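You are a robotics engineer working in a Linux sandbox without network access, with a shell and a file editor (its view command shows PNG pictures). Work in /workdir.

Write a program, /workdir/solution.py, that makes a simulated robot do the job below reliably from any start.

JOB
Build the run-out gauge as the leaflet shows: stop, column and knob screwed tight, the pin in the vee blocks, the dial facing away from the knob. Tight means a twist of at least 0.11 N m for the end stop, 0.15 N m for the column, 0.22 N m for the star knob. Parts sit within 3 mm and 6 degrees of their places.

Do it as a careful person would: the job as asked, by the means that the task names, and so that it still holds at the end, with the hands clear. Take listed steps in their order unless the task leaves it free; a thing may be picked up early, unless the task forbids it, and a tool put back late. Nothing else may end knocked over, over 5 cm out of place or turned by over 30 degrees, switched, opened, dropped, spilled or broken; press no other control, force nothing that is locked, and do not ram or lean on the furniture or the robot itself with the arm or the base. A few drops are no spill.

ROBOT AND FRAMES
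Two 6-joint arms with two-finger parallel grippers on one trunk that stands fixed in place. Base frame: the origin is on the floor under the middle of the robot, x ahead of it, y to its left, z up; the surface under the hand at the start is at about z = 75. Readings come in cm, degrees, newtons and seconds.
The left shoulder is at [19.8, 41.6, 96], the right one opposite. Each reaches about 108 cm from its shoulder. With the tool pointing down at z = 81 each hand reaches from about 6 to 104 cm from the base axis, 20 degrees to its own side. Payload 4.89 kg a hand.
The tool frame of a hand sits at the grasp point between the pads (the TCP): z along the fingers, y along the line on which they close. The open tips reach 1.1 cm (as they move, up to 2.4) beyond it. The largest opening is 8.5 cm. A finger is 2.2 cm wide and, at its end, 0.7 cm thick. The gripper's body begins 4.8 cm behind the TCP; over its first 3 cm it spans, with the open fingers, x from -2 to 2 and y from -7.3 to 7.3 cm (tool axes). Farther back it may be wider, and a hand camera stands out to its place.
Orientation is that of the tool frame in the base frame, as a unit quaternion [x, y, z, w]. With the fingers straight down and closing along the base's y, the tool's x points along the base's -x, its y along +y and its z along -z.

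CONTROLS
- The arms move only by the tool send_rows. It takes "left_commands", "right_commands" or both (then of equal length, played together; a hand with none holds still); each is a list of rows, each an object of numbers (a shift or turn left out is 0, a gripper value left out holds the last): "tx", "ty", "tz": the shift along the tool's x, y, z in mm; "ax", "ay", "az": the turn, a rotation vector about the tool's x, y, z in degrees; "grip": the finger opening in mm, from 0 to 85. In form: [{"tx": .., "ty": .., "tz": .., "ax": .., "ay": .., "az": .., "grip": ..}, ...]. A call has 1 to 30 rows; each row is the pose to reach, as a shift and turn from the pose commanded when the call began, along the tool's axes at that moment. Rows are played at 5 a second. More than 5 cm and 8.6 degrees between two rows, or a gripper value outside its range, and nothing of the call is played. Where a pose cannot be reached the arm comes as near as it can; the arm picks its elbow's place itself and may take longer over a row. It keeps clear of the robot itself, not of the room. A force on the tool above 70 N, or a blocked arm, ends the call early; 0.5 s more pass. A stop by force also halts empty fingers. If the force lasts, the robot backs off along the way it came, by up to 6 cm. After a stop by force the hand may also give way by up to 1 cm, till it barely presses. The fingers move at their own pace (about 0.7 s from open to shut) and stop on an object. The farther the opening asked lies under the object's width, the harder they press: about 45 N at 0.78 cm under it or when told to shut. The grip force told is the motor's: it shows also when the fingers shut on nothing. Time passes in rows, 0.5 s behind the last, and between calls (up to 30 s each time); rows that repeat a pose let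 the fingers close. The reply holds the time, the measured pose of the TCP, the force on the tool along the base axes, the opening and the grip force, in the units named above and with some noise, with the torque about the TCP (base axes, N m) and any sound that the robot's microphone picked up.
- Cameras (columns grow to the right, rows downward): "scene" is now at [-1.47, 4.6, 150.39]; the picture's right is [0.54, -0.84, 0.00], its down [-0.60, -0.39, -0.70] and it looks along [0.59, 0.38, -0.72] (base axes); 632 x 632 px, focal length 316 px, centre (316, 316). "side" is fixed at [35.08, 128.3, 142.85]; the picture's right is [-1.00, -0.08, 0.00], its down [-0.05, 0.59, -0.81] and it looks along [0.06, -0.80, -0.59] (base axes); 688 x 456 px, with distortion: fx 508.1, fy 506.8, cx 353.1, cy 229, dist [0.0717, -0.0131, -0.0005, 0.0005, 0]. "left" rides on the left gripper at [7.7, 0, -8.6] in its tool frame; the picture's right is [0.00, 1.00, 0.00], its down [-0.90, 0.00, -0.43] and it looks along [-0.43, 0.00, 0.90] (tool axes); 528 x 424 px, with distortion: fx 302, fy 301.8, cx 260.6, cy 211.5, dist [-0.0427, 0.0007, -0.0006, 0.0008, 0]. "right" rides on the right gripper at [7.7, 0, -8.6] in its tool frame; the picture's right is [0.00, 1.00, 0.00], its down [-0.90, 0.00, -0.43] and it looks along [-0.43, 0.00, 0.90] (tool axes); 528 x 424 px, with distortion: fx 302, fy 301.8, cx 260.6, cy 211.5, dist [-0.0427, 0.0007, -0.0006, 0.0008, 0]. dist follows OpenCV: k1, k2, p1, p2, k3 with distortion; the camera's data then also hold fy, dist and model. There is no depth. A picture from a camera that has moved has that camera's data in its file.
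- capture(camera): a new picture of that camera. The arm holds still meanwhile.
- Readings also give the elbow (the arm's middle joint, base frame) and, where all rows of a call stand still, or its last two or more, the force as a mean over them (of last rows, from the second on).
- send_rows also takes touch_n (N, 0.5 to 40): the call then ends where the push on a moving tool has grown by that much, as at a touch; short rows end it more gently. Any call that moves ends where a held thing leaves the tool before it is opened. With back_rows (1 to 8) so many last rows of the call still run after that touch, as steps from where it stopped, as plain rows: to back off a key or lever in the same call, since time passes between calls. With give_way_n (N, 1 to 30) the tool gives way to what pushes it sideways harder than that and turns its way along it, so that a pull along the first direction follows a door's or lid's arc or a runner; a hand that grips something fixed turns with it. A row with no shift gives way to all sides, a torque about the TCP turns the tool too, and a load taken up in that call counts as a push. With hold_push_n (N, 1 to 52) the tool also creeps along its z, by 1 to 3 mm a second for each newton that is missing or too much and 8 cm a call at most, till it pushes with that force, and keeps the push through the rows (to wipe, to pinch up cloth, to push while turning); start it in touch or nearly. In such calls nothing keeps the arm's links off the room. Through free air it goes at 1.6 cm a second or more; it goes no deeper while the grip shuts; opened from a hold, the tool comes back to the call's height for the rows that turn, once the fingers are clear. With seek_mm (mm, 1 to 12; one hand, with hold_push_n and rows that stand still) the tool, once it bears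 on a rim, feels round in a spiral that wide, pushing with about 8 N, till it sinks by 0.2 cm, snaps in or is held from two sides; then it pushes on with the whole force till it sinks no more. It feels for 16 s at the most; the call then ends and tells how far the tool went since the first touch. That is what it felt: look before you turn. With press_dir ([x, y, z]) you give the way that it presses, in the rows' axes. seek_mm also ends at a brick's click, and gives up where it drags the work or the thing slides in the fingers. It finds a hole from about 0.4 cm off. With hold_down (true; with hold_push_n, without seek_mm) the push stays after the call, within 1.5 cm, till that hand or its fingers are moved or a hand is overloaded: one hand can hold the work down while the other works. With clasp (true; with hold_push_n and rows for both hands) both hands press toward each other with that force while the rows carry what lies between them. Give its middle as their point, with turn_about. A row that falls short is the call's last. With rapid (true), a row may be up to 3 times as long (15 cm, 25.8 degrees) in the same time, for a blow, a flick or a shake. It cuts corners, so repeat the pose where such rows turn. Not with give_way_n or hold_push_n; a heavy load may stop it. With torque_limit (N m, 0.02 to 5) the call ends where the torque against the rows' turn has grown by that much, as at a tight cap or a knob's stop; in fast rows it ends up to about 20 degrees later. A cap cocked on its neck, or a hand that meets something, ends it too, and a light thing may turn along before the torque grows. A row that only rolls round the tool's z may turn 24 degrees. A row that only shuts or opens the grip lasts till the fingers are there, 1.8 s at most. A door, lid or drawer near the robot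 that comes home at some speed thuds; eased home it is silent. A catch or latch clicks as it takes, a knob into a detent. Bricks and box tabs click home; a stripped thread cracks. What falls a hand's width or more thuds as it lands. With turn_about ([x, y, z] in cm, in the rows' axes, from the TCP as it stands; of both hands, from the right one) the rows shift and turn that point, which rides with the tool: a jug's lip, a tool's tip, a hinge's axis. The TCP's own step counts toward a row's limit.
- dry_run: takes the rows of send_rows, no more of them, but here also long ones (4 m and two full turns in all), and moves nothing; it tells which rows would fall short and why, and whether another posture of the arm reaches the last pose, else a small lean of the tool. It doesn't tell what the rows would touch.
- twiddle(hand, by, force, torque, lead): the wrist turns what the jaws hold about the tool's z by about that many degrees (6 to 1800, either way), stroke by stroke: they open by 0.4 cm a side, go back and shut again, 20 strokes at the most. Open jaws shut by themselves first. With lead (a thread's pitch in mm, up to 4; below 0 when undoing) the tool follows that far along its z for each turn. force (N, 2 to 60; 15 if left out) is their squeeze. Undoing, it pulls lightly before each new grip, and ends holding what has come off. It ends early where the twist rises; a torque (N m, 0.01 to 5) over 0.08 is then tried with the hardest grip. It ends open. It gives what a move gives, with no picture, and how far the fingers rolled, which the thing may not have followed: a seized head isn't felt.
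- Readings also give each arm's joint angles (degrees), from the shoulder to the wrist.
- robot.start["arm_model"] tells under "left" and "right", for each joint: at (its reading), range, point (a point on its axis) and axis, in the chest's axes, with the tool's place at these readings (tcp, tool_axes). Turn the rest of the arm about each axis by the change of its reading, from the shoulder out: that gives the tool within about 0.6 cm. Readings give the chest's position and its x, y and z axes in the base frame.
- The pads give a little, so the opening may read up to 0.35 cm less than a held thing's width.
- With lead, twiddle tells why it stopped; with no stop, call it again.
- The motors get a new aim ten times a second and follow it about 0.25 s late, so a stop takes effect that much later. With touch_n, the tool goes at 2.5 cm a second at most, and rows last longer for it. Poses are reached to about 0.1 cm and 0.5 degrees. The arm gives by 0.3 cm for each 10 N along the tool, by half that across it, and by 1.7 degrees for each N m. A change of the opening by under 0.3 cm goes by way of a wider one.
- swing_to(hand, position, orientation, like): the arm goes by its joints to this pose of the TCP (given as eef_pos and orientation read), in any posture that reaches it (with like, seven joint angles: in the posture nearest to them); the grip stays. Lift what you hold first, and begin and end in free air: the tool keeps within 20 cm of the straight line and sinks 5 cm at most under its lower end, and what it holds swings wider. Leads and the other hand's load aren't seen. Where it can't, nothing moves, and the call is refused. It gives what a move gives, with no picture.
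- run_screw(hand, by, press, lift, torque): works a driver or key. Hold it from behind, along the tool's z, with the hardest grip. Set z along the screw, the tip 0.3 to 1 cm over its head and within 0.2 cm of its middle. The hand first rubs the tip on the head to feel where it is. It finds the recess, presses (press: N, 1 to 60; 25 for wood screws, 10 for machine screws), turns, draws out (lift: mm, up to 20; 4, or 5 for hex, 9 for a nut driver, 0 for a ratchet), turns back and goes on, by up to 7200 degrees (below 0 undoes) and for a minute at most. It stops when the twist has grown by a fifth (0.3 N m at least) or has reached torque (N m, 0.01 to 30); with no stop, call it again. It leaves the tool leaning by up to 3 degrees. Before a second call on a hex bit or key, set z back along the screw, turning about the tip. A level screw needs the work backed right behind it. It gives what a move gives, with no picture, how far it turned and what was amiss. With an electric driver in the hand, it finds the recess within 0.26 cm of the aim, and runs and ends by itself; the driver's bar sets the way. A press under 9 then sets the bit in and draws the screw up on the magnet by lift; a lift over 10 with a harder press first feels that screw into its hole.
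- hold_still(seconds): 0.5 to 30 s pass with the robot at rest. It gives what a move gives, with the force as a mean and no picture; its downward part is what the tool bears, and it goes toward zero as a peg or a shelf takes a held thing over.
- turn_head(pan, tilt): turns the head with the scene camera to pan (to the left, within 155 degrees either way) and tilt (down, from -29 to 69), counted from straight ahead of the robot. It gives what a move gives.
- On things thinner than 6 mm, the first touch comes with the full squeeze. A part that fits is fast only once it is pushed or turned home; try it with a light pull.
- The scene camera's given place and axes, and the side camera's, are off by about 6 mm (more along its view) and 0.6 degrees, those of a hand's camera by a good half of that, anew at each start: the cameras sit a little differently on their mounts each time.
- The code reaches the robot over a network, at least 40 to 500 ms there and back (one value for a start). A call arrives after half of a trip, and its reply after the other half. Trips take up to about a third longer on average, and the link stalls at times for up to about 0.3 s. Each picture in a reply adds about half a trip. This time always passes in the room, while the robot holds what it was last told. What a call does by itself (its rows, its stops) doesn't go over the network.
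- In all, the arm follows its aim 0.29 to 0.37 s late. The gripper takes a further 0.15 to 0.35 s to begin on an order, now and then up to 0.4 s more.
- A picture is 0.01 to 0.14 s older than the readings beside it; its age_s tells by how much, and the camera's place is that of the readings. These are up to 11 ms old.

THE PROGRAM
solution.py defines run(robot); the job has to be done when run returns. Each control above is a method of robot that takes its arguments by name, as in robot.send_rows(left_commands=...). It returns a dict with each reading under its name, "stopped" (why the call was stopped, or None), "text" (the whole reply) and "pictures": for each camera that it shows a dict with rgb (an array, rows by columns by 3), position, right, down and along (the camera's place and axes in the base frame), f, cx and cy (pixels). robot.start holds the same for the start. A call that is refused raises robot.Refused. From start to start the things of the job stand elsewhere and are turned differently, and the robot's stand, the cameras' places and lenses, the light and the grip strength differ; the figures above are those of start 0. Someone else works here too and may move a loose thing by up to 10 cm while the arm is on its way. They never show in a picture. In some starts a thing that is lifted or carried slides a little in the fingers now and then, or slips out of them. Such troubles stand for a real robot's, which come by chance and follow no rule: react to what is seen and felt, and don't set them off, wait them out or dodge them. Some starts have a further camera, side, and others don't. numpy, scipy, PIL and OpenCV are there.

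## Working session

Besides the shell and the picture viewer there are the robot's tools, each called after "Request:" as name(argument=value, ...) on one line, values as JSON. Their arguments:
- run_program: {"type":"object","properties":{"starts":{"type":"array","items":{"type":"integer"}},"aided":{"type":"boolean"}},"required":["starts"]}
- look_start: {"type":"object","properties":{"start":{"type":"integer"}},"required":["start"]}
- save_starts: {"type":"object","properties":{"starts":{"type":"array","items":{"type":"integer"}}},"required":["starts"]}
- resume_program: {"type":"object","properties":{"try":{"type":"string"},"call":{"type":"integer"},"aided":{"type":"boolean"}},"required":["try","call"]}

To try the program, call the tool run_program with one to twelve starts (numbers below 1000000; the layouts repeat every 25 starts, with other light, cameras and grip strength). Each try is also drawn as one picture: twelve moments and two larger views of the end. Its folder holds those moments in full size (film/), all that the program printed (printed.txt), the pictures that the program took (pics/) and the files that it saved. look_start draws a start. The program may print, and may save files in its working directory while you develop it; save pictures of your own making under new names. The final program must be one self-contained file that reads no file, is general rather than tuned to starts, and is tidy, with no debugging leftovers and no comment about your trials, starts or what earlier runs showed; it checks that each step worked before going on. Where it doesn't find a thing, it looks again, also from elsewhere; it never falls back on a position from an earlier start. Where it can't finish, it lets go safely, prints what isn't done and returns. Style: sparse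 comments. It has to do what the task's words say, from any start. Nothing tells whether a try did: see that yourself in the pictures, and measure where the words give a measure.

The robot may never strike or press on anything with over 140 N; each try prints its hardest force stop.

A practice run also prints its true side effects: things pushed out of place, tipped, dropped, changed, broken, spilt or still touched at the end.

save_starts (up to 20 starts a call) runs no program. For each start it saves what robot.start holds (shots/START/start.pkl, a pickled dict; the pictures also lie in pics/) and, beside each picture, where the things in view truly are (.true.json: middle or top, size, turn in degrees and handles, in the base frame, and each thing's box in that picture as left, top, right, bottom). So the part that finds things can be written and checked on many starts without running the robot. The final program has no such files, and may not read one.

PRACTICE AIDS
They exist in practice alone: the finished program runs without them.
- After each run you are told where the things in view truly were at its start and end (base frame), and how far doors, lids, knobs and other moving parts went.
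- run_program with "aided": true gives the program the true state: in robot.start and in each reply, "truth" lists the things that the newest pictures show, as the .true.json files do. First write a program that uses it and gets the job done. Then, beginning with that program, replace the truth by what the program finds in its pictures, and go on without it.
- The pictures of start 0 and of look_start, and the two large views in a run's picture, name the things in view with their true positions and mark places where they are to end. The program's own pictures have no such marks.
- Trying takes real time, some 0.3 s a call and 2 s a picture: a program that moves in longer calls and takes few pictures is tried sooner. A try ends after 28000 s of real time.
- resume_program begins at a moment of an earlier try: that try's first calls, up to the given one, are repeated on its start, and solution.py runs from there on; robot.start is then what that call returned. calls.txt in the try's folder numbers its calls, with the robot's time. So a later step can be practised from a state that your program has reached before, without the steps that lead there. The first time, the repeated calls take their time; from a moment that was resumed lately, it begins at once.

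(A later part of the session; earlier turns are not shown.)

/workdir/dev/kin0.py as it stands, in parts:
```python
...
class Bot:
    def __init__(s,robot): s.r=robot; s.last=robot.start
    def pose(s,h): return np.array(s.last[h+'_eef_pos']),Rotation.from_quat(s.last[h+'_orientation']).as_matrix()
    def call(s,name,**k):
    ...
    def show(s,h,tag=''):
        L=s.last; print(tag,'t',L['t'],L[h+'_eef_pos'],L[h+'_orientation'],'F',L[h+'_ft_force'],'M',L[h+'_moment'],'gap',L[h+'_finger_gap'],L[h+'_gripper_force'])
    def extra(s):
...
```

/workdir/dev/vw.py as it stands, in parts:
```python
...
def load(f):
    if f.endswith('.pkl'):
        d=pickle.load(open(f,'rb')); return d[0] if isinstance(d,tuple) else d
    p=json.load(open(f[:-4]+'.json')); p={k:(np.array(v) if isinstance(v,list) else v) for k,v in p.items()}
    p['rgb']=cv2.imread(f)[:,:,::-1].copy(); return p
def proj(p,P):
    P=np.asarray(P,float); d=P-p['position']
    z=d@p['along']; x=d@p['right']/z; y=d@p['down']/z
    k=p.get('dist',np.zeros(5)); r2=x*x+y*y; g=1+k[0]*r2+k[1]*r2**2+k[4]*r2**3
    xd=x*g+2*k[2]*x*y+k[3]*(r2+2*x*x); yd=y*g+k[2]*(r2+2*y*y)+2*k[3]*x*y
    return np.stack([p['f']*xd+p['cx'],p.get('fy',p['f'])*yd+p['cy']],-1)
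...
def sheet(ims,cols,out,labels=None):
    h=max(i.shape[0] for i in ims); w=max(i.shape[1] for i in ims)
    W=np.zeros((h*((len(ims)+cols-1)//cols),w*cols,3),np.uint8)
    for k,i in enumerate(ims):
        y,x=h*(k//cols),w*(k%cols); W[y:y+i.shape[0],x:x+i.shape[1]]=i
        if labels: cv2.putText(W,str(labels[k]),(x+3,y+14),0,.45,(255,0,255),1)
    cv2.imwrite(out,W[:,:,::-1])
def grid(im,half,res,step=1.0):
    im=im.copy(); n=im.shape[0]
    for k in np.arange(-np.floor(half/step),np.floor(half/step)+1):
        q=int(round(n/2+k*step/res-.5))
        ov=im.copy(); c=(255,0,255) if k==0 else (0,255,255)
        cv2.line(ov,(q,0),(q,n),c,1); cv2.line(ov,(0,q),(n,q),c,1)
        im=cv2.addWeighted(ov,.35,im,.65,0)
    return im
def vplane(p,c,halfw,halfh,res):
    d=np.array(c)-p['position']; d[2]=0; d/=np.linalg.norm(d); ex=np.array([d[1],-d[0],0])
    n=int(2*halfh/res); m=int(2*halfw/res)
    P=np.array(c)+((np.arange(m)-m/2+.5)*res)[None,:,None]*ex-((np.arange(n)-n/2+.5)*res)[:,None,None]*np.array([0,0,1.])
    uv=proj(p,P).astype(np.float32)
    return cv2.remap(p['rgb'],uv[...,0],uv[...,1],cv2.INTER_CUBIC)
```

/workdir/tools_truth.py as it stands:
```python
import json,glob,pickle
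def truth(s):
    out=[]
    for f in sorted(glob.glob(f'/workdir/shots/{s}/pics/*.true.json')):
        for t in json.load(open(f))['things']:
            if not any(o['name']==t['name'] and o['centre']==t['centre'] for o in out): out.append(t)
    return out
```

Request:
run_program(starts=[5])

```text
start 5: the program ran to its end; ended at 124 s after 92 calls; force stops 0; side effects: none; picture: runs/006_start5/film.png
truly, at the start (base frame, cm): gauge base middle [58.6, 8.3, 76.8], turned -51.0 degrees; vee block middle [47.8, 24.5, 77.1], turned 2.0 degrees; vee block middle [42.2, 17.4, 77.1], turned -21.0 degrees; setting pin middle [52.4, 27.9, 75.6], turned 22.0 degrees; guide rod middle [58.7, -19.8, 79.6], turned -59.0 degrees; thick spacer middle [55.1, -6.9, 75.7], turned -60.0 degrees; thin spacer middle [36.9, -23.5, 75.5], turned 10.0 degrees; gauge arm middle [64.1, 36.7, 75.6], turned 165.0 degrees; washer middle [61.1, -24.0, 80.4], turned -59.0 degrees; stem bush middle [41.8, 2.7, 76.0], turned 128.0 degrees; dial indicator middle [45.9, -18.7, 75.8], turned -8.0 degrees; end stop middle [36.4, 6.2, 77.1], turned 112.0 degrees; column middle [36.7, 19.8, 79.1], turned 88.0 degrees; star knob middle [45.4, -30.1, 76.3], turned 129.0 degrees; outer plate middle [66.0, 57.4, 77.0], turned 0.0 degrees; parts holder middle [61.5, -24.6, 77.6], turned -59.0 degrees
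truly, at the end (base frame, cm): gauge base middle [58.6, 8.3, 76.8], turned -51.0 degrees; vee block middle [47.8, 24.5, 77.1], turned 2.0 degrees; vee block middle [42.2, 17.4, 77.1], turned -21.0 degrees; setting pin middle [52.4, 27.9, 75.6], turned 22.0 degrees; guide rod middle [58.7, -19.8, 79.6], turned -59.0 degrees; thick spacer middle [55.1, -6.9, 75.7], turned -60.0 degrees; thin spacer middle [36.9, -23.5, 75.5], turned 10.0 degrees; gauge arm middle [64.1, 36.7, 75.6], turned 165.0 degrees; washer middle [61.1, -24.0, 80.4], turned -59.0 degrees; stem bush middle [41.8, 2.7, 76.0], turned 128.0 degrees; dial indicator middle [45.9, -18.7, 75.8], turned -8.0 degrees; end stop middle [36.4, 6.2, 77.1], turned 112.0 degrees; column middle [36.7, 19.8, 79.1], turned 88.0 degrees; star knob middle [45.4, -30.1, 76.3], turned 129.0 degrees; parts holder middle [61.5, -24.6, 77.6], turned -59.0 degrees; leaflet middle [88.5, 7.4, 88.3], turned -107.0 degrees
.9 [47.98, 40.01, 77.42] [0.0, 1.0, 0.0, 0.0] F [-0.2, -0.7, 0.7] M [-0.02, -0.01, 0.0] gap 1.23 0.2
  stopped: stopped in row 9 (left hand): the force on the tool changed by as much as was asked; the commanded pose now lies on the row's line, as far along as the tool got
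touch 2.5 t 32.8 [47.88, 39.89, 77.38] [0.0, 1.0, 0.0, 0.0] F [0.6, 0.0, 0.3] M [0.01, 0.02, -0.02] gap 2.48 0.1
   text: ["stopped in row 9 (left hand): the force on the tool changed by as much as was asked; the commanded pose now lies on the row's line, as far along as the tool got"]
   still t 33.9 [47.88, 39.89, 77.38] [0.0, 1.0, 0.0, 0.001] F [0.0, 0.4, 0.2] M [0.03, -0.01, -0.02] gap 2.48 0.0
  stopped: stopped in row 9 (left hand): the force on the tool changed by as much as was asked; the commanded pose now lies on the row's line, as far along as the tool got
touch 4 t 39.9 [48.06, 39.99, 77.27] [0.0, 1.0, 0.0, 0.001] F [0.9, -0.4, 1.2] M [-0.01, 0.0, 0.02] gap 3.99 0.0
   text: ["stopped in row 9 (left hand): the force on the tool changed by as much as was asked; the commanded pose now lies on the row's line, as far along as the tool got"]
   still t 41.0 [48.06, 39.99, 77.27] [0.0, 1.0, 0.0, 0.001] F [0.5, -1.2, 0.0] M [-0.03, 0.01, 0.0] gap 3.99 0.1
  stopped: stopped in row 12 (left hand): the force on the tool changed by as much as was asked; the commanded pose now lies on the row's line, as far along as the tool got
touch 6 t 47.7 [47.96, 40.01, 76.88] [0.0, 1.0, 0.0, 0.001] F [0.2, 0.0, 0.9] M [-0.04, 0.0, -0.01] gap 5.99 0.0
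   text: ["stopped in row 12 (left hand): the force on the tool changed by as much as was asked; the commanded pose now lies on the row's line, as far along as the tool got"]
   still t 48.8 [47.95, 40.01, 76.88] [0.0, 1.0, 0.0, 0.001] F [-0.4, -0.6, 0.0] M [-0.02, 0.02, 0.01] gap 5.99 0.0
  stopped: stopped in row 17 (left hand): the force on the tool changed by as much as was asked; the commanded pose now lies on the row's line, as far along as the tool got
touch 8.5 t 56.4 [48.04, 40.02, 76.08] [-0.001, 1.0, 0.0, 0.001] F [-0.3, 0.7, 0.9] M [0.03, 0.01, 0.03] gap 8.51 0.3
   text: ["stopped in row 17 (left hand): the force on the tool changed by as much as was asked; the commanded pose now lies on the row's line, as far along as the tool got"]
   still t 57.5 [48.03, 40.02, 76.09] [0.0, 1.0, 0.0, 0.001] F [0.3, 0.1, 0.4] M [0.0, 0.02, -0.03] gap 8.51 0.0
{'stopped': None, 'text': 'every row is in reach', 'every row is in reach': '', 'pictures': {}}
```

```bash
cd /workdir; head -22 runs/006_start5/printed.txt | cut -c1-150; python3 -c "
from dev.vw import *
D='runs/006_start5/'
ims=[]
for yaw in (0,90):
  for g in (12,40,85):
    p=load(D+'oth%d_%02d.pkl'%(yaw,g))
    ims.append(grid(vplane(p,[50,20,103],10,10,.035),10,.035))
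sheet(ims,3,'pics/a.png')
sheet([cv2.resize(load(f)['rgb'],None,fx=.8,fy=.8) for f in sorted(glob.glob(D+'own*'))],3,'pics/b.png')
"
```

```text
arr t 2.0 [48.02, 40.1, 82.03] [0.0, 1.0, -0.001, 0.001] F [-0.3, -0.6, 0.0] M [0.01, 0.02, 0.02] gap 8.52 0.0
still t 3.5 [48.03, 40.09, 82.03] [0.0, 1.0, 0.0, 0.0] F [0.4, -0.1, 0.6] M [0.04, 0.02, -0.03] gap 8.52 0.1
corr t 4.5 [47.92, 40.1, 81.94] [0.0, 1.0, 0.0, 0.0] F [0.2, 0.3, -0.3] M [0.01, -0.01, 0.01] gap 8.52 0.0
corr t 5.4 [48.0, 39.93, 82.04] [0.0, 1.0, 0.0, 0.0] F [0.8, -0.3, 0.4] M [0.01, 0.02, -0.03] gap 8.52 0.0
corr t 6.4 [48.01, 39.93, 82.04] [0.0, 1.0, 0.0, 0.0] F [0.3, 1.1, -0.2] M [-0.02, -0.01, 0.0] gap 8.52 0.1
tx 0.3 t 7.3 [48.01, 39.91, 81.94] [0.0, 1.0, 0.0, 0.0] F [-0.3, -0.5, 0.6] M [0.0, 0.04, 0.02] gap 8.52 0.0
tx 0.3 t 8.3 [47.94, 39.92, 81.95] [0.0, 1.0, 0.0, 0.0] F [-1.2, 0.0, -0.1] M [-0.03, -0.03, -0.01] gap 8.52 0.0
tx 0.3 t 9.3 [47.94, 39.92, 81.95] [0.0, 1.0, 0.0, 0.0] F [-0.3, 0.1, -0.4] M [0.03, -0.03, 0.01] gap 8.52 0.1
tx -0.3 t 10.3 [48.02, 39.8, 81.96] [0.0, 1.0, 0.0, 0.0] F [-0.2, 0.2, -0.1] M [0.02, 0.0, -0.02] gap 8.52 0.1
tx -0.3 t 11.2 [48.02, 39.8, 81.97] [0.0, 1.0, 0.0, 0.0] F [0.6, -0.4, -0.3] M [0.02, -0.01, 0.02] gap 8.52 0.0
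tx 1 t 12.2 [47.92, 39.82, 81.96] [0.0, 1.0, 0.0, 0.0] F [0.4, -0.3, 0.4] M [-0.02, 0.03, 0.02] gap 8.52 0.1
tx -1 t 13.1 [48.0, 39.87, 81.96] [0.0, 1.0, 0.0, 0.0] F [0.3, -0.5, -0.3] M [0.01, 0.01, 0.01] gap 8.52 0.1
  stopped: stopped in row 8 (left hand): the force on the tool changed by as much as was asked; the commanded pose now lies on the row's line, as far 
touch 0 t 19.0 [48.03, 40.07, 77.4] [0.0, 1.0, 0.0, 0.0] F [0.2, 0.0, 0.7] M [0.02, 0.01, 0.0] gap 0.01 31.7
   text: ["stopped in row 8 (left hand): the force on the tool changed by as much as was asked; the commanded pose now lies on the row's line, as far 
   still t 20.1 [48.03, 40.07, 77.4] [0.0, 1.0, 0.0, 0.0] F [0.0, 0.2, 0.5] M [0.01, -0.03, 0.02] gap 0.01 31.8
  stopped: stopped in row 8 (left hand): the force on the tool changed by as much as was asked; the commanded pose now lies on the row's line, as far 
touch 1.2 t 25.9 [47.98, 40.01, 77.42] [0.0, 1.0, 0.0, 0.0] F [-0.3, -0.5, -0.1] M [0.0, 0.0, 0.04] gap 1.23 0.0
   text: ["stopped in row 8 (left hand): the force on the tool changed by as much as was asked; the commanded pose now lies on the row's line, as far 
   still t 26.9 [47.98, 40.01, 77.42] [0.0, 1.0, 0.0, 0.0] F [-0.2, -0.7, 0.7] M [-0.02, -0.01, 0.0] gap 1.23 0.2
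  stopped: stopped in row 9 (left hand): the force on the tool changed by as much as was asked; the commanded pose now lies on the row's line, as far 
touch 2.5 t 32.8 [47.88, 39.89, 77.38] [0.0, 1.0, 0.0, 0.0] F [0.6, 0.0, 0.3] M [0.01, 0.02, -0.02] gap 2.48 0.1
```

View /workdir/pics/a.png

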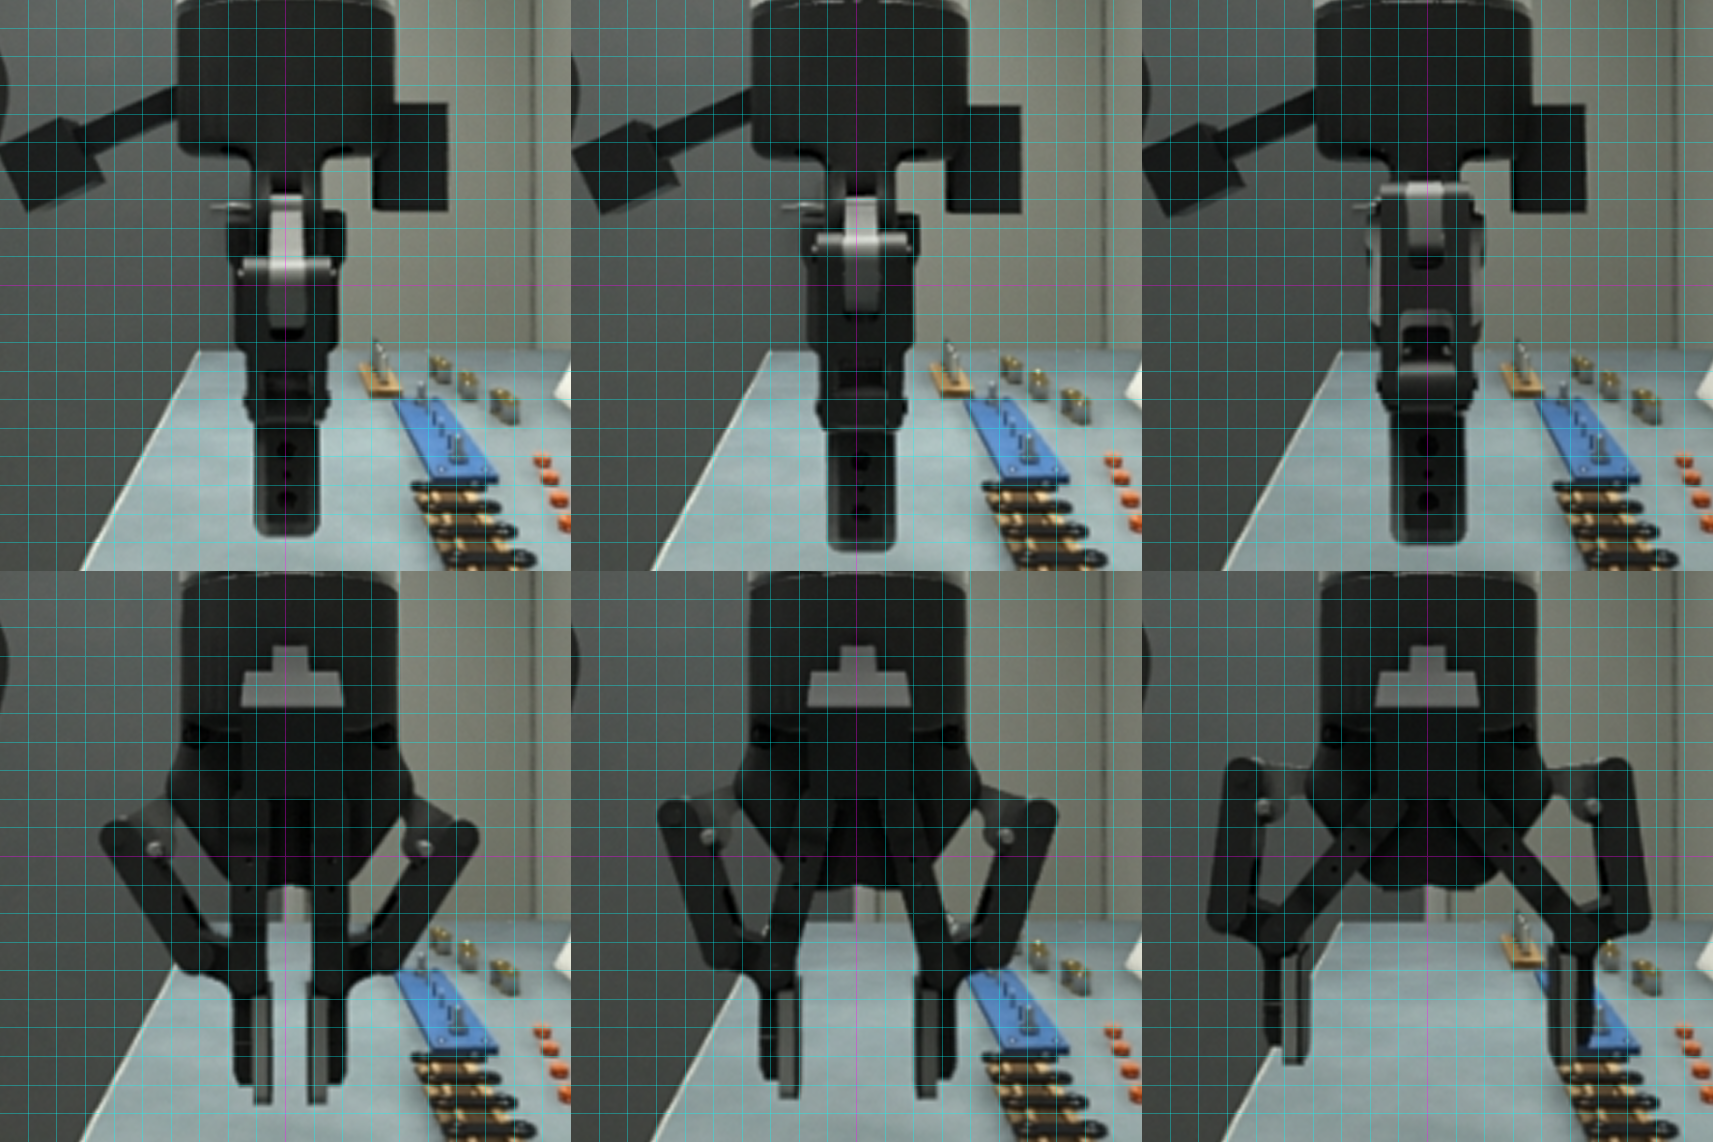

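View /workdir/pics/b.png

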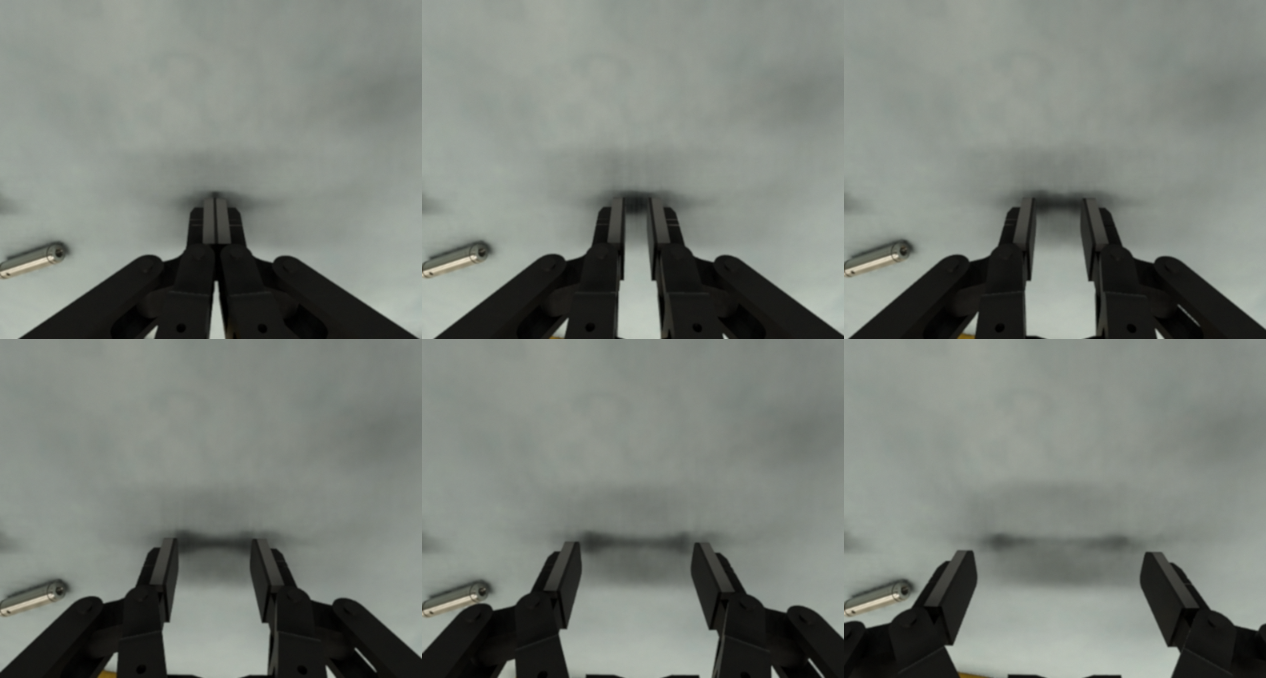

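```bash
cd /workdir; python3 -c "
from tools_truth import *
from dev.vw import *
print([t for t in truth(8) if t['foot_top_z'][0]==75.3])
ims=[]
for s in (8,7,22):
  for c in ('scene','side','right'):
    p=load(f'shots/{s}/pics/000_{c}.png'); T={t['name']:t for t in truth(s)}
    n='dial indicator' if s!=7 else 'stem bush'
    u,v=proj(p,T[n]['centre']).astype(int); im=np.pad(p['rgb'],((200,200),(200,200),(0,0)))[v+120:v+280,u+120:u+280]
    im=cv2.resize(im,None,fx=3,fy=3,interpolation=cv2.INTER_CUBIC); cv2.circle(im,(240,240),25,(255,0,255)); ims.append(im)
sheet(ims,3,'pics/a.png')
"
```

```text
[{'name': 'dial indicator', 'centre': [72.1, 18.0, 76.1], 'size': [4.4, 1.6, 9.1], 'yaw': -56.0, 'tilt': 90, 'foot_top_z': [75.3, 76.9]}]
```

View /workdir/pics/a.png

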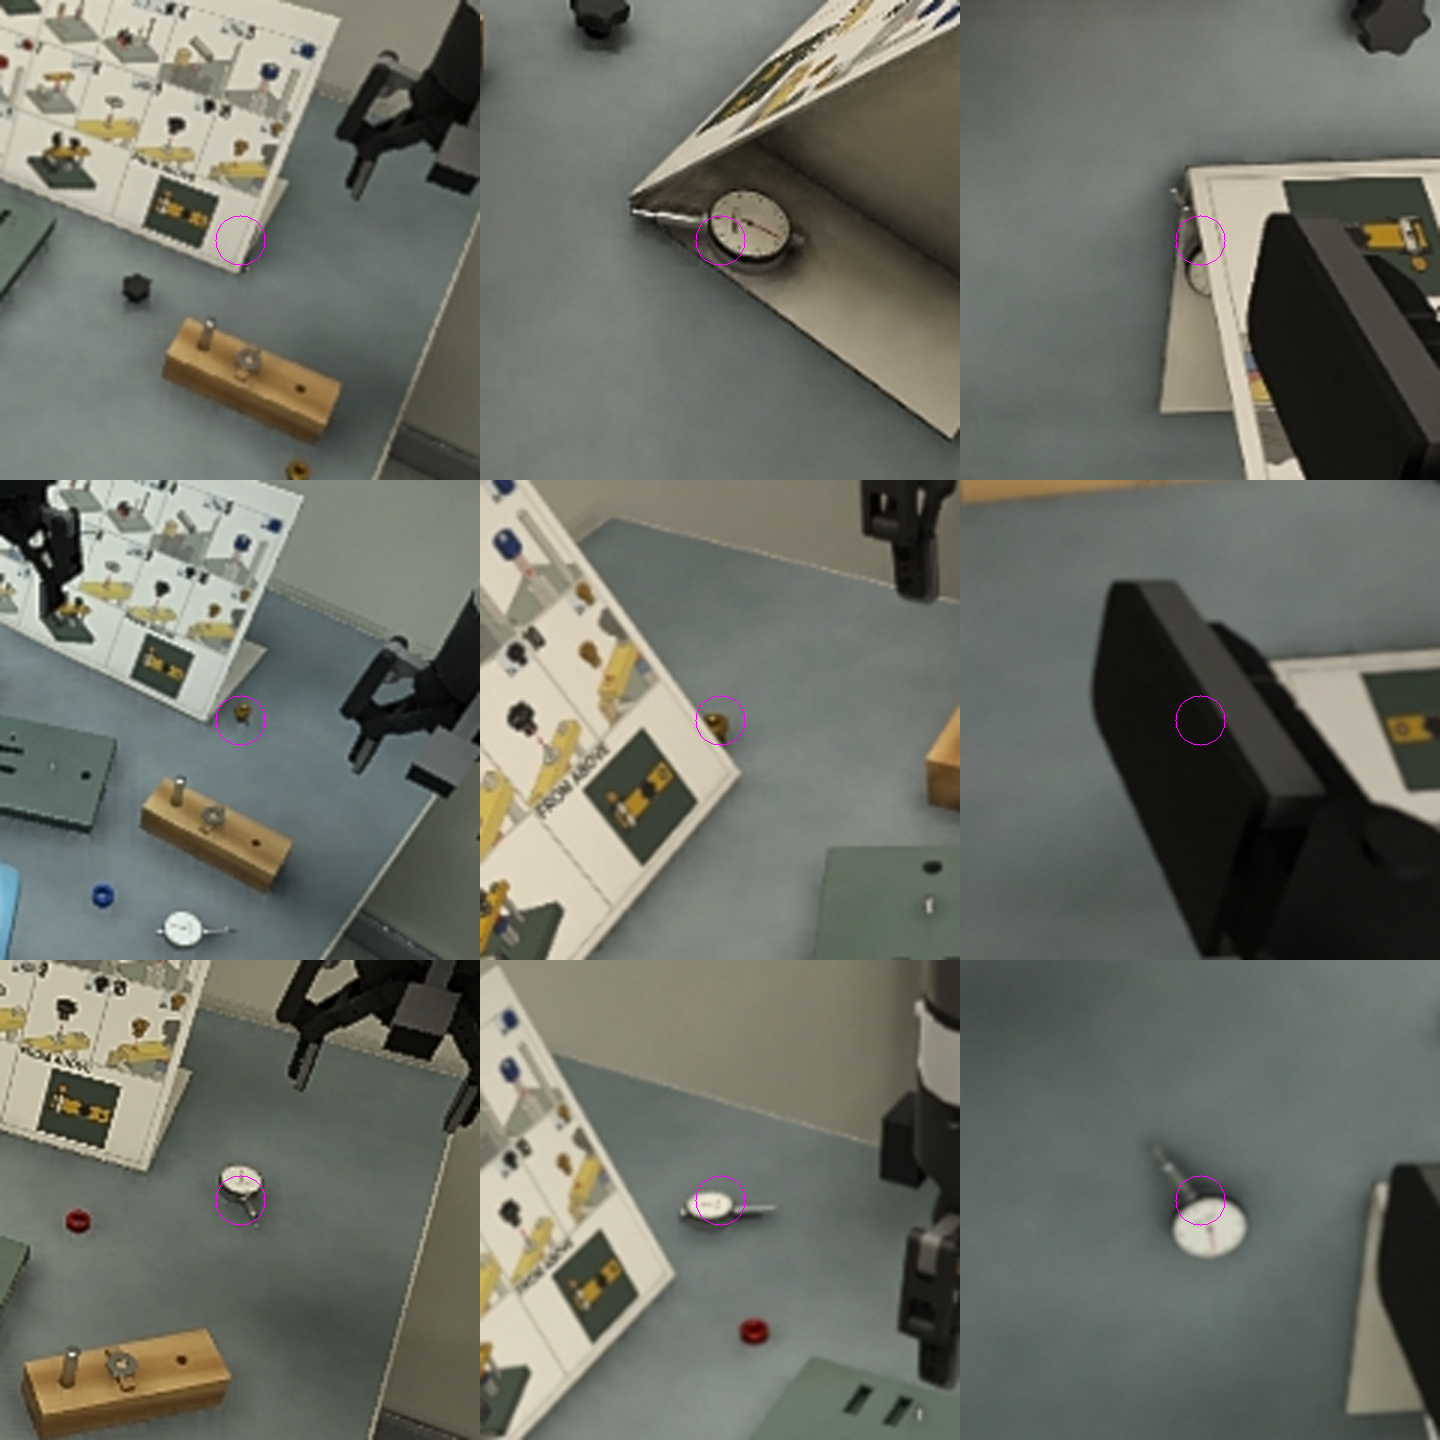

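```bash
cd /workdir; cat > dev/vis0.py <<'E'
import numpy as np, cv2
from scipy.spatial import ConvexHull
from scipy.spatial.transform import Rotation
UP=np.array([0.,0.,1.])
def rot(axis,deg): return Rotation.from_rotvec(np.asarray(axis,float)*np.radians(deg)).as_matrix()
def rz(deg): return rot(UP,deg)
def unit(v): return v/(np.linalg.norm(v,axis=-1,keepdims=True)+1e-12)
def frame(p=(0,0,0),R=np.eye(3)):
    T=np.eye(4); T[:3,:3]=R; T[:3,3]=p; return T
def apply(T,P): return np.asarray(P,float)@T[:3,:3].T+T[:3,3]
inv=np.linalg.inv
def nudge(v): return frame(v[:3],rot(v[3:],1))
def box(x0,x1,y0,y1,z0,z1): return np.array([(x,y,z) for x in(x0,x1) for y in(y0,y1) for z in(z0,z1)],float)
def circle(r,z,x=0,y=0,n=28):
    a=np.arange(n)*2*np.pi/n
    return np.c_[x+r*np.cos(a),y+r*np.sin(a),np.full(n,z)]
def turned(r,z0,z1,bevel=0,x=0,y=0,n=28):
    rings=[(r-bevel,z0),(r,z0+bevel),(r,z1-bevel),(r-bevel,z1)] if bevel else [(r,z0),(r,z1)]
    return np.vstack([circle(a,z,x,y,n) for a,z in rings])
def oblong(x,y,w,l,z): return np.array([(x-w/2,y-l/2,z),(x+w/2,y-l/2,z),(x+w/2,y+l/2,z),(x-w/2,y+l/2,z)])
class Shape:
    def __init__(s,solids,marks=(),pitch=.2):
        s.solids=solids; s.planes=[]; E=[]
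        for pts in solids:
            h=ConvexHull(pts); N=h.equations[:,:3]
            s.planes.append(np.unique(h.equations.round(5),axis=0))
            for i,(tri,nb) in enumerate(zip(h.simplices,h.neighbors)):
                for k,j in enumerate(nb):
                    if j>i and N[i]@N[j]<.9999: E.append((*pts[np.delete(tri,k)],N[i],N[j],N[i]@N[j]<.55))
        for loop,n in marks: E+=[(a,b,n,n,True) for a,b in zip(loop,np.roll(loop,-1,0))]
        rows=[]
        for a,b,n1,n2,sharp in E:
            L=np.linalg.norm(b-a); m=max(1,round(L/pitch))
            rows+=[np.r_[a+(b-a)*(i+.5)/m,(b-a)/L,n1,n2,sharp,L/m/pitch] for i in range(m)]
        rows=np.array(rows)
        s.P,s.T,s.N1,s.N2=np.split(rows[:,:12],4,1); s.sharp=rows[:,12]>0; s.W=np.minimum(rows[:,13],1.5)
    def hides(s,P,eye,shrink=.03):
        out=np.zeros(len(P),bool)
        for pl in s.planes:
            a=P@pl[:,:3].T+pl[:,3]+shrink; b=pl[:,:3]@eye+pl[:,3]+shrink
            t=a/(a-b+1e-12)
            out|=~((a>0)&(b>0)).any(1)&(np.where(a>0,t,0).max(1)<np.where(b>0,t,1).min(1))
        return out
    def edges(s,eye):
        v=eye-s.P; f1=(s.N1*v).sum(1)>0; f2=(s.N2*v).sum(1)>0
        i=np.flatnonzero((f1^f2)|(s.sharp&f1))
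        return i[~s.hides(s.P[i],eye)]
def tip_reach(gap): return 2.42-5.715*(1-np.sqrt(1-((gap-1.15)/11.43)**2))
def hand_solids(gap):
    e,g=tip_reach(gap),gap/2; out=[]
    for s in(1,-1):
        out.append(np.r_[box(-1.1,1.1,s*g,s*(g+.7),e-3.8,e),box(-.9,.9,s*g,s*(g+1.35),e-3.8,e-.6)])
        out.append(np.r_[box(-1.4,1.4,s*g,s*(g+1.4),e-3.8,e-3.7),box(-1.7,1.7,s*(g-.1),s*(g+3.3),e-5,e-4.3),box(-2,2,s*.6,s*(6.4+.23*g),-9.5,-6.9-.3*g)])
    out.append(box(-2,2,-3,3,-9,-4.8))
    return out
class View:
    def __init__(s,pic,gap=None,tool=None,mount=np.eye(4)):
        s.rgb=pic['rgb']; s.h,s.w=s.rgb.shape[:2]
        s.img=cv2.GaussianBlur(s.rgb.astype(np.float32),(0,0),.7)
        s.f=np.array([pic['f'],pic.get('fy',pic['f'])]); s.c=np.array([pic['cx'],pic['cy']])-.5
        s.k=np.array(pic.get('dist',np.zeros(5)),float)
        s.given=frame(pic['position'],np.c_[pic['right'],pic['down'],pic['along']])
        s.tool=tool; s.mount(mount)
        s.free=np.ones((s.h,s.w),np.uint8)
        if gap is not None:
            for pts in hand_solids(gap):
                pts=pts.copy(); pts[:,2]=np.maximum(pts[:,2],-8)
                cv2.fillConvexPoly(s.free,cv2.convexHull(s.project(apply(tool,pts)).clip(-900,1500).astype(np.int32)),0)
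            s.free=cv2.erode(s.free,np.ones((9,9),np.uint8))
        s.free[:3]=s.free[-3:]=0; s.free[:,:3]=s.free[:,-3:]=0
    def mount(s,M): s.T=s.given@M; s.eye=s.T[:3,3]
    def project(s,P):
        d=(P-s.eye)@s.T[:3,:3]; xy=d[...,:2]/np.maximum(d[...,2:],.5)
        x,y=xy[...,0],xy[...,1]; r2=np.minimum(x*x+y*y,3); k=s.k
        g=1+r2*(k[0]+r2*(k[1]+r2*k[4]))
        return np.stack([x*g+2*k[2]*x*y+k[3]*(r2+2*x*x),y*g+k[2]*(r2+2*y*y)+2*k[3]*x*y],-1)*s.f+s.c
    def sees(s,uv):
        u=np.rint(uv).astype(int)
        return s.free[u[...,1].clip(0,s.h-1),u[...,0].clip(0,s.w-1)]>0
    def outline(s,shape,T):
        i=shape.edges(apply(inv(T),s.eye)); P=apply(T,shape.P[i]); uv=s.project(P)
        t=s.project(P+.02*shape.T[i]@T[:3,:3].T)-uv
        ok=s.sees(uv); t=unit(t)
        return i[ok],uv[ok],np.c_[-t[ok,1],t[ok,0]]
    def snap(s,uv,n,reach):
        d=np.arange(-reach-1,reach+1.01,.5)
        q=(uv[:,None]+n[:,None]*d[:,None]).astype(np.float32)
        prof=cv2.remap(s.img,q[...,0],q[...,1],cv2.INTER_LINEAR)
        g=np.linalg.norm(prof[:,2:]-prof[:,:-2],axis=2); d=d[1:-1]
        mid=g[:,1:-1]; peak=(mid>=g[:,:-2])&(mid>=g[:,2:])
        j=(peak*np.sqrt(mid)*np.exp(-.5*(d[1:-1]/reach*1.3)**2)).argmax(1); r=np.arange(len(j))
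        a,b,c=g[r,j],g[r,j+1],g[r,j+2]
        return d[j+1]+.25*(a-c)/np.minimum(a-2*b+c,-1e-3),peak[r,j]*np.clip((b-2)/14,0,1)
def fit(views,place,sigma,reaches=(6,4,3,2,2),x=None):
    """place(x) sets cameras and returns [(shape, pose per view)]"""
    sigma=np.array(sigma,float); x=np.zeros(len(sigma)) if x is None else np.array(x,float)
    for reach in reaches:
        obs=[]
        for k,(v,shape,T) in enumerate(place(x)):
            i,uv,n=v.outline(shape,T)
            if len(i):
                d,w=v.snap(uv,n,reach); obs.append((k,i,uv+n*d[:,None],n,w*shape.W[i]))
        def res(x):
            S=place(x)
            return np.concatenate([((S[k][0].project(apply(S[k][2],S[k][1].P[i]))-q)*n).sum(1) for k,i,q,n,w in obs])
        w0=np.concatenate([o[4] for o in obs]); r0=res(x)
        J=np.array([(res(x+e*1e-3)-r0)/1e-3 for e in np.eye(len(x))]).T; dx=0*x
        for it in range(6):
            r=r0+J@dx; w=w0/(1+(r/max(.5,reach*.6**(it+1)))**2)
            dx=np.linalg.solve(J.T@(J*w[:,None])+np.diag(1/sigma**2),-J.T@(w*r0)-x/sigma**2)
        x=x+dx
    r=res(x)
    return x,r,w0
def draw(v,shape,T,scale=3,pad=15):
    i,uv,n=v.outline(shape,T)
    lo=np.maximum(uv.min(0).astype(int)-pad,0); hi=uv.max(0).astype(int)+pad
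    im=cv2.resize(v.rgb[lo[1]:hi[1],lo[0]:hi[0]],None,fx=scale,fy=scale,interpolation=cv2.INTER_CUBIC)
    for p in (uv-lo+.5)*scale-.5: cv2.circle(im,(int(round(p[0])),int(round(p[1]))),1 if scale>3 else 0,(255,0,255),-1)
    return im[::-1,::-1]
import pickle
def pview(f,h,mount=np.eye(4)):
    p,L=pickle.load(open(f,'rb'))
    return View(p,L[h+'_finger_gap'],frame(L[h+'_eef_pos'],Rotation.from_quat(L[h+'_orientation']).as_matrix()),mount)
E
cat > dev/t_cal.py <<'E'
import sys; sys.path.insert(0,'/workdir')
from dev.vis0 import *
from dev.vw import sheet
V=[pview(f'runs/006_start5/cal{k}.pkl','left') for k in range(7)]+[pview(f'runs/005_start5/gauge_base{k}.pkl','left') for k in range(3)]
H=2.2
def base(H=2.2):
    m=[circle(.7,H,0,6.1),oblong(1.7,-4.7,1.2,3.8,H),oblong(-1.7,-4.7,1.2,3.8,H)]
    return Shape([box(-7.5,7.5,-8.5,8.5,0,H),turned(.4,H,3.7,.08,0,1.8,12),turned(.3,H,3.3,.08,-3.6,-4.7,12)],[(l,UP) for l in m],pitch=.25)
B=base()
def run(V,B):
    def place(x):
        M=nudge(x[4:]); T=frame([58.6+x[0],8.4+x[1],75+x[2]],rz(-51+x[3]))
        for v in V: v.mount(M)
        return [(v,B,T) for v in V]
    x,r,w=fit(V,place,[1,1,1,3,.4,.4,.4,.5,.5,.5],(10,8,6,4,3,2,2))
    print(x.round(3),np.sqrt((w*r*r).sum()/w.sum()).round(2),np.median(np.abs(r)).round(2))
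    return place(x)
for sub in (V[:4],V[4:7],V[7:],V[:7]): run(sub,B)
S=run(V,B)
sheet([draw(*s,scale=2) for s in S[:6]],3,'pics/a.png')
pickle.dump((inv(V[0].given)@V[0].T,S[0][2]),open('dev/cal5L.pkl','wb'))
E
python3 dev/t_cal.py
```

```text
[ 0.076 -0.117 -0.47  -0.427 -0.338 -0.156  0.129  0.749  0.011 -0.184] 0.73 0.4
[ 0.102 -0.1    0.289 -0.291 -0.349 -0.081 -0.416  0.006  0.03  -0.294] 0.75 0.37
[ 0.064 -0.094  0.272 -0.432 -0.265 -0.186 -0.384 -0.151 -0.096 -0.201] 0.71 0.33
[ 0.08  -0.109  0.094  0.017 -0.388 -0.124 -0.349  0.258  0.143 -0.57 ] 0.81 0.47
[ 0.068 -0.115  0.274  0.148 -0.47  -0.133 -0.412 -0.026  0.308 -0.664] 0.78 0.46
```

View /workdir/pics/a.png

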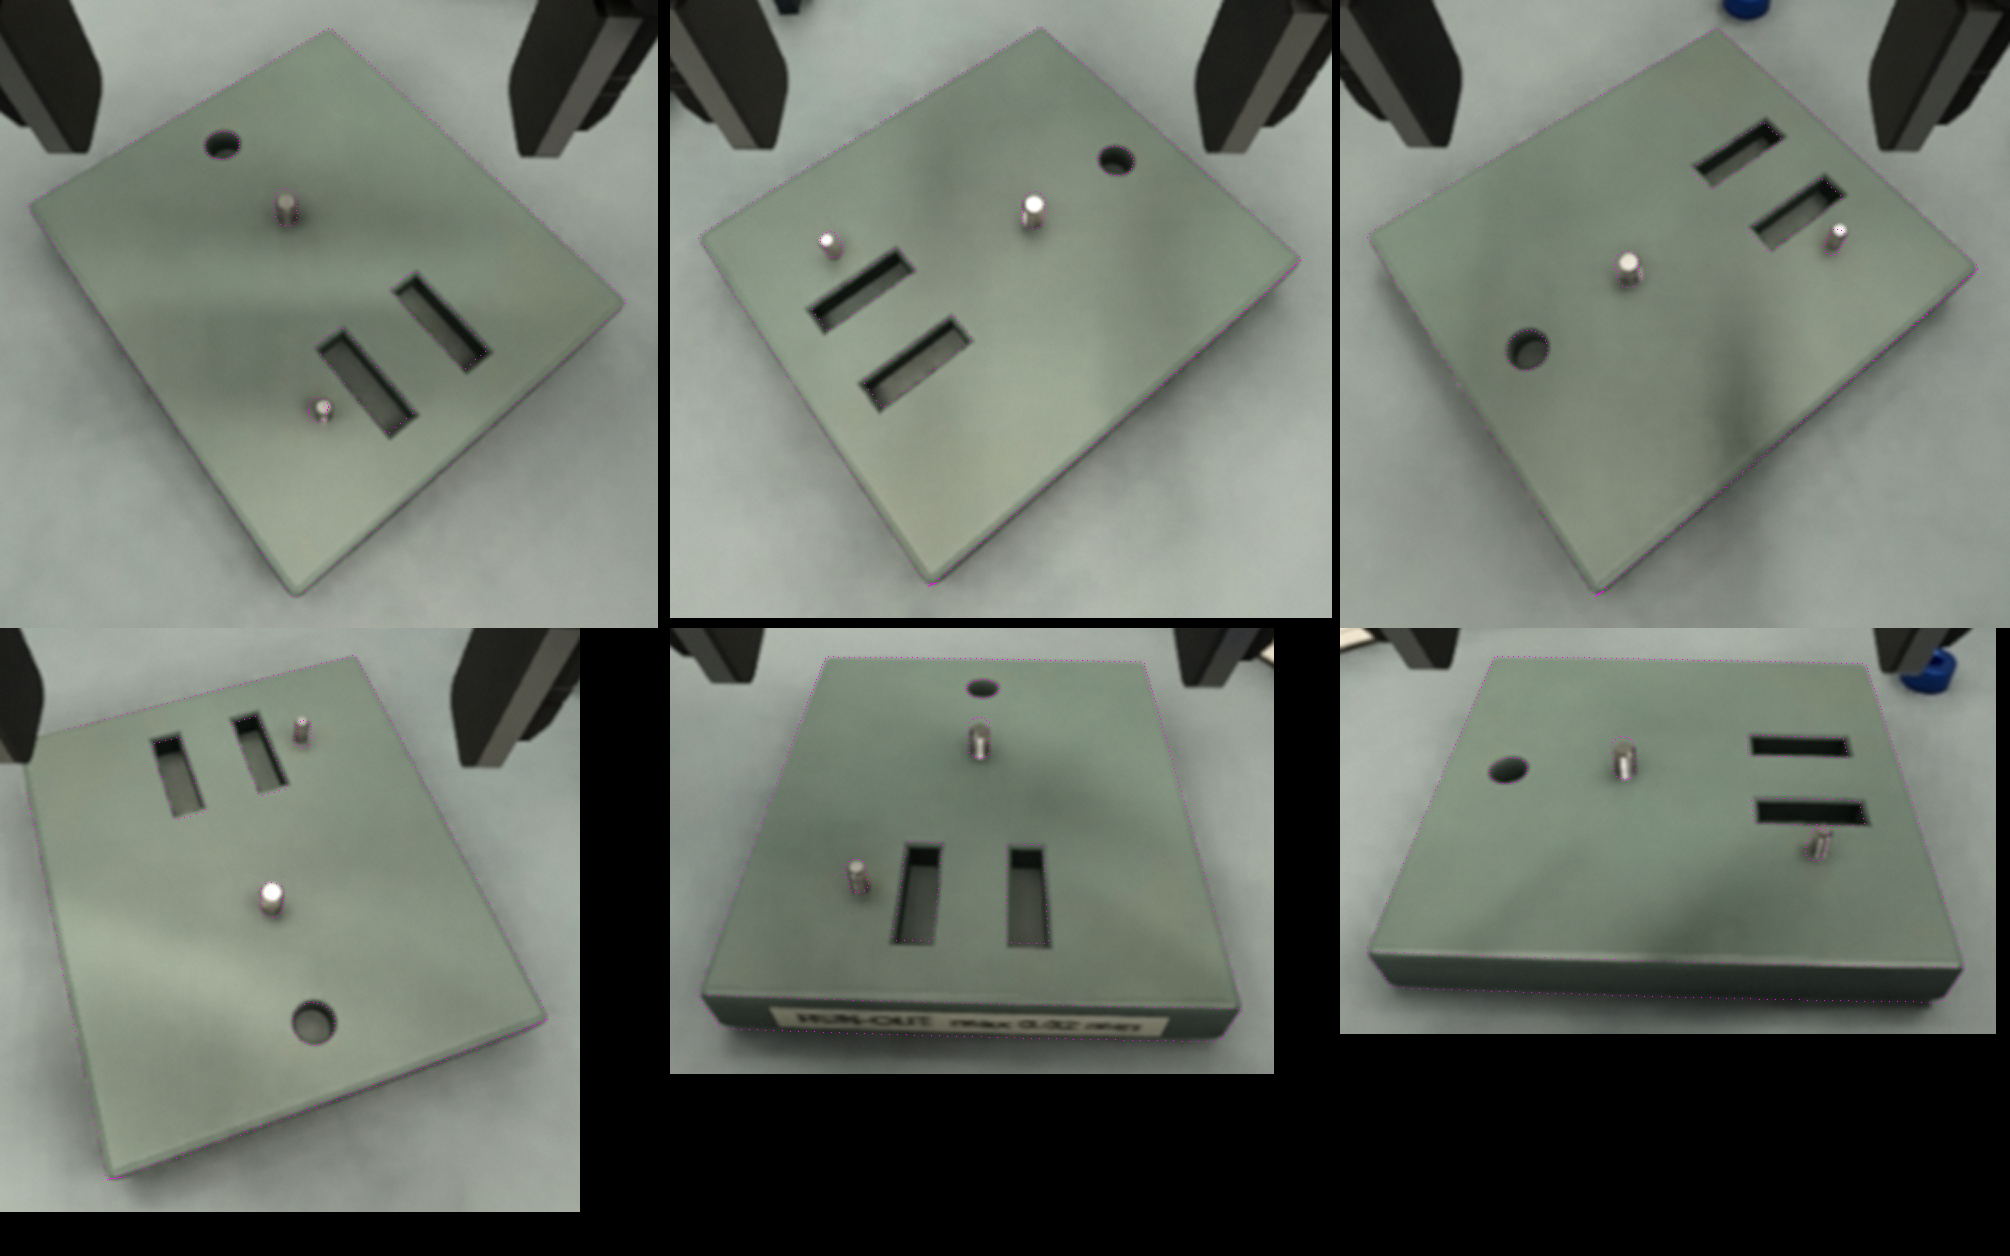

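```bash
cd /workdir; cat > dev/t_geo.py <<'E'
import sys; sys.path.insert(0,'/workdir')
from dev.vis0 import *
from dev.vw import sheet
V=[pview(f'runs/006_start5/cal{k}.pkl','left') for k in range(7)]+[pview(f'runs/005_start5/gauge_base{k}.pkl','left') for k in range(3)]
tiny=[box(0,.01,0,.01,-5,-4.99)]
def slab(w,l,h,b): return np.r_[box(-w,w,-l+b,l-b,b,h-b),box(-w+b,w-b,-l,l,b,h-b),box(-w+b,w-b,-l+b,l-b,0,h)]
plate=Shape([slab(7.5,8.5,2.4,.15)],pitch=.25)
ring=Shape(tiny,[(circle(.7,0),UP)],.15); slot=Shape(tiny,[(oblong(0,0,1.2,3.8,0),UP)],.15)
s8=Shape([turned(.38,0,1.3,.08,n=12)]); s6=Shape([turned(.29,0,1.,.06,n=12)])
D=lambda p,s: frame(p,np.diag(s))
def place(x):
    M=nudge(x[4:10]); T=frame([58.67+x[0],8.3+x[1],75],rz(-51.4+x[3])); H=2.4+x[2]; g=x[10:]
    for v in V: v.mount(M)
    F=[(plate,D([0,0,0],[1+g[0]/7.5,1+g[1]/8.5,(H+g[13])/2.4])),(ring,D([0,6.1+g[2],H],[1+g[3]/1.4]*2+[1])),
       (slot,D([1.7+g[4],-4.7+g[5],H],[1+g[6]/1.2,1+g[7]/3.8,1])),(slot,D([-1.7-g[4],-4.7+g[5],H],[1+g[6]/1.2,1+g[7]/3.8,1])),
       (s8,D([0,1.8+g[8],H],[1,1,1+g[9]/1.3])),(s6,D([-3.6+g[10],-4.7+g[11],H],[1,1,1+g[12]]))]
    return [(v,s,T@A) for v in V for s,A in F]
x,r,w=fit(V,place,[1,1,1,3,.4,.4,.4,.5,.5,.5]+[.3]*14,(10,8,6,4,3,2,2,2))
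print(x[:10].round(3),np.sqrt((w*r*r).sum()/w.sum()).round(2),np.median(np.abs(r)).round(2))
print(dict(zip('W L ry rd sx sy sw sl cy ch ex ey eh dH'.split(),x[10:].round(3))))
pickle.dump(nudge(x[4:10]),open('dev/cal5L.pkl','wb'))
S=place(x)
for k,v in enumerate(V):
    def pl(y): return [(v,s,nudge(np.r_[y[:2],0,0,0,0])@T) for u,s,T in S[6*k+1:6*k+4]]
    print(k,fit([v],pl,[1,1],(2,2))[0].round(3))
E
python3 dev/t_geo.py
```

```text
[-0.016 -0.011 -0.006  0.755 -0.468 -0.316 -1.256 -0.355  0.289 -0.903] 0.7 0.48
{'W': np.float64(0.26), 'L': np.float64(0.29), 'ry': np.float64(0.257), 'rd': np.float64(0.097), 'sx': np.float64(0.079), 'sy': np.float64(-0.334), 'sw': np.float64(0.083), 'sl': np.float64(0.198), 'cy': np.float64(0.121), 'ch': np.float64(-0.752), 'ex': np.float64(-0.03), 'ey': np.float64(-0.332), 'eh': np.float64(-0.215), 'dH': np.float64(0.266)}
0 [-0.024  0.015]
1 [ 0.041 -0.028]
2 [-0.021 -0.02 ]
3 [-0.016 -0.014]
4 [ 0.023 -0.02 ]
5 [ 0.058 -0.05 ]
6 [-0.004  0.014]
7 [-0.003  0.006]
8 [-0.002  0.022]
9 [0.058 0.056]
```

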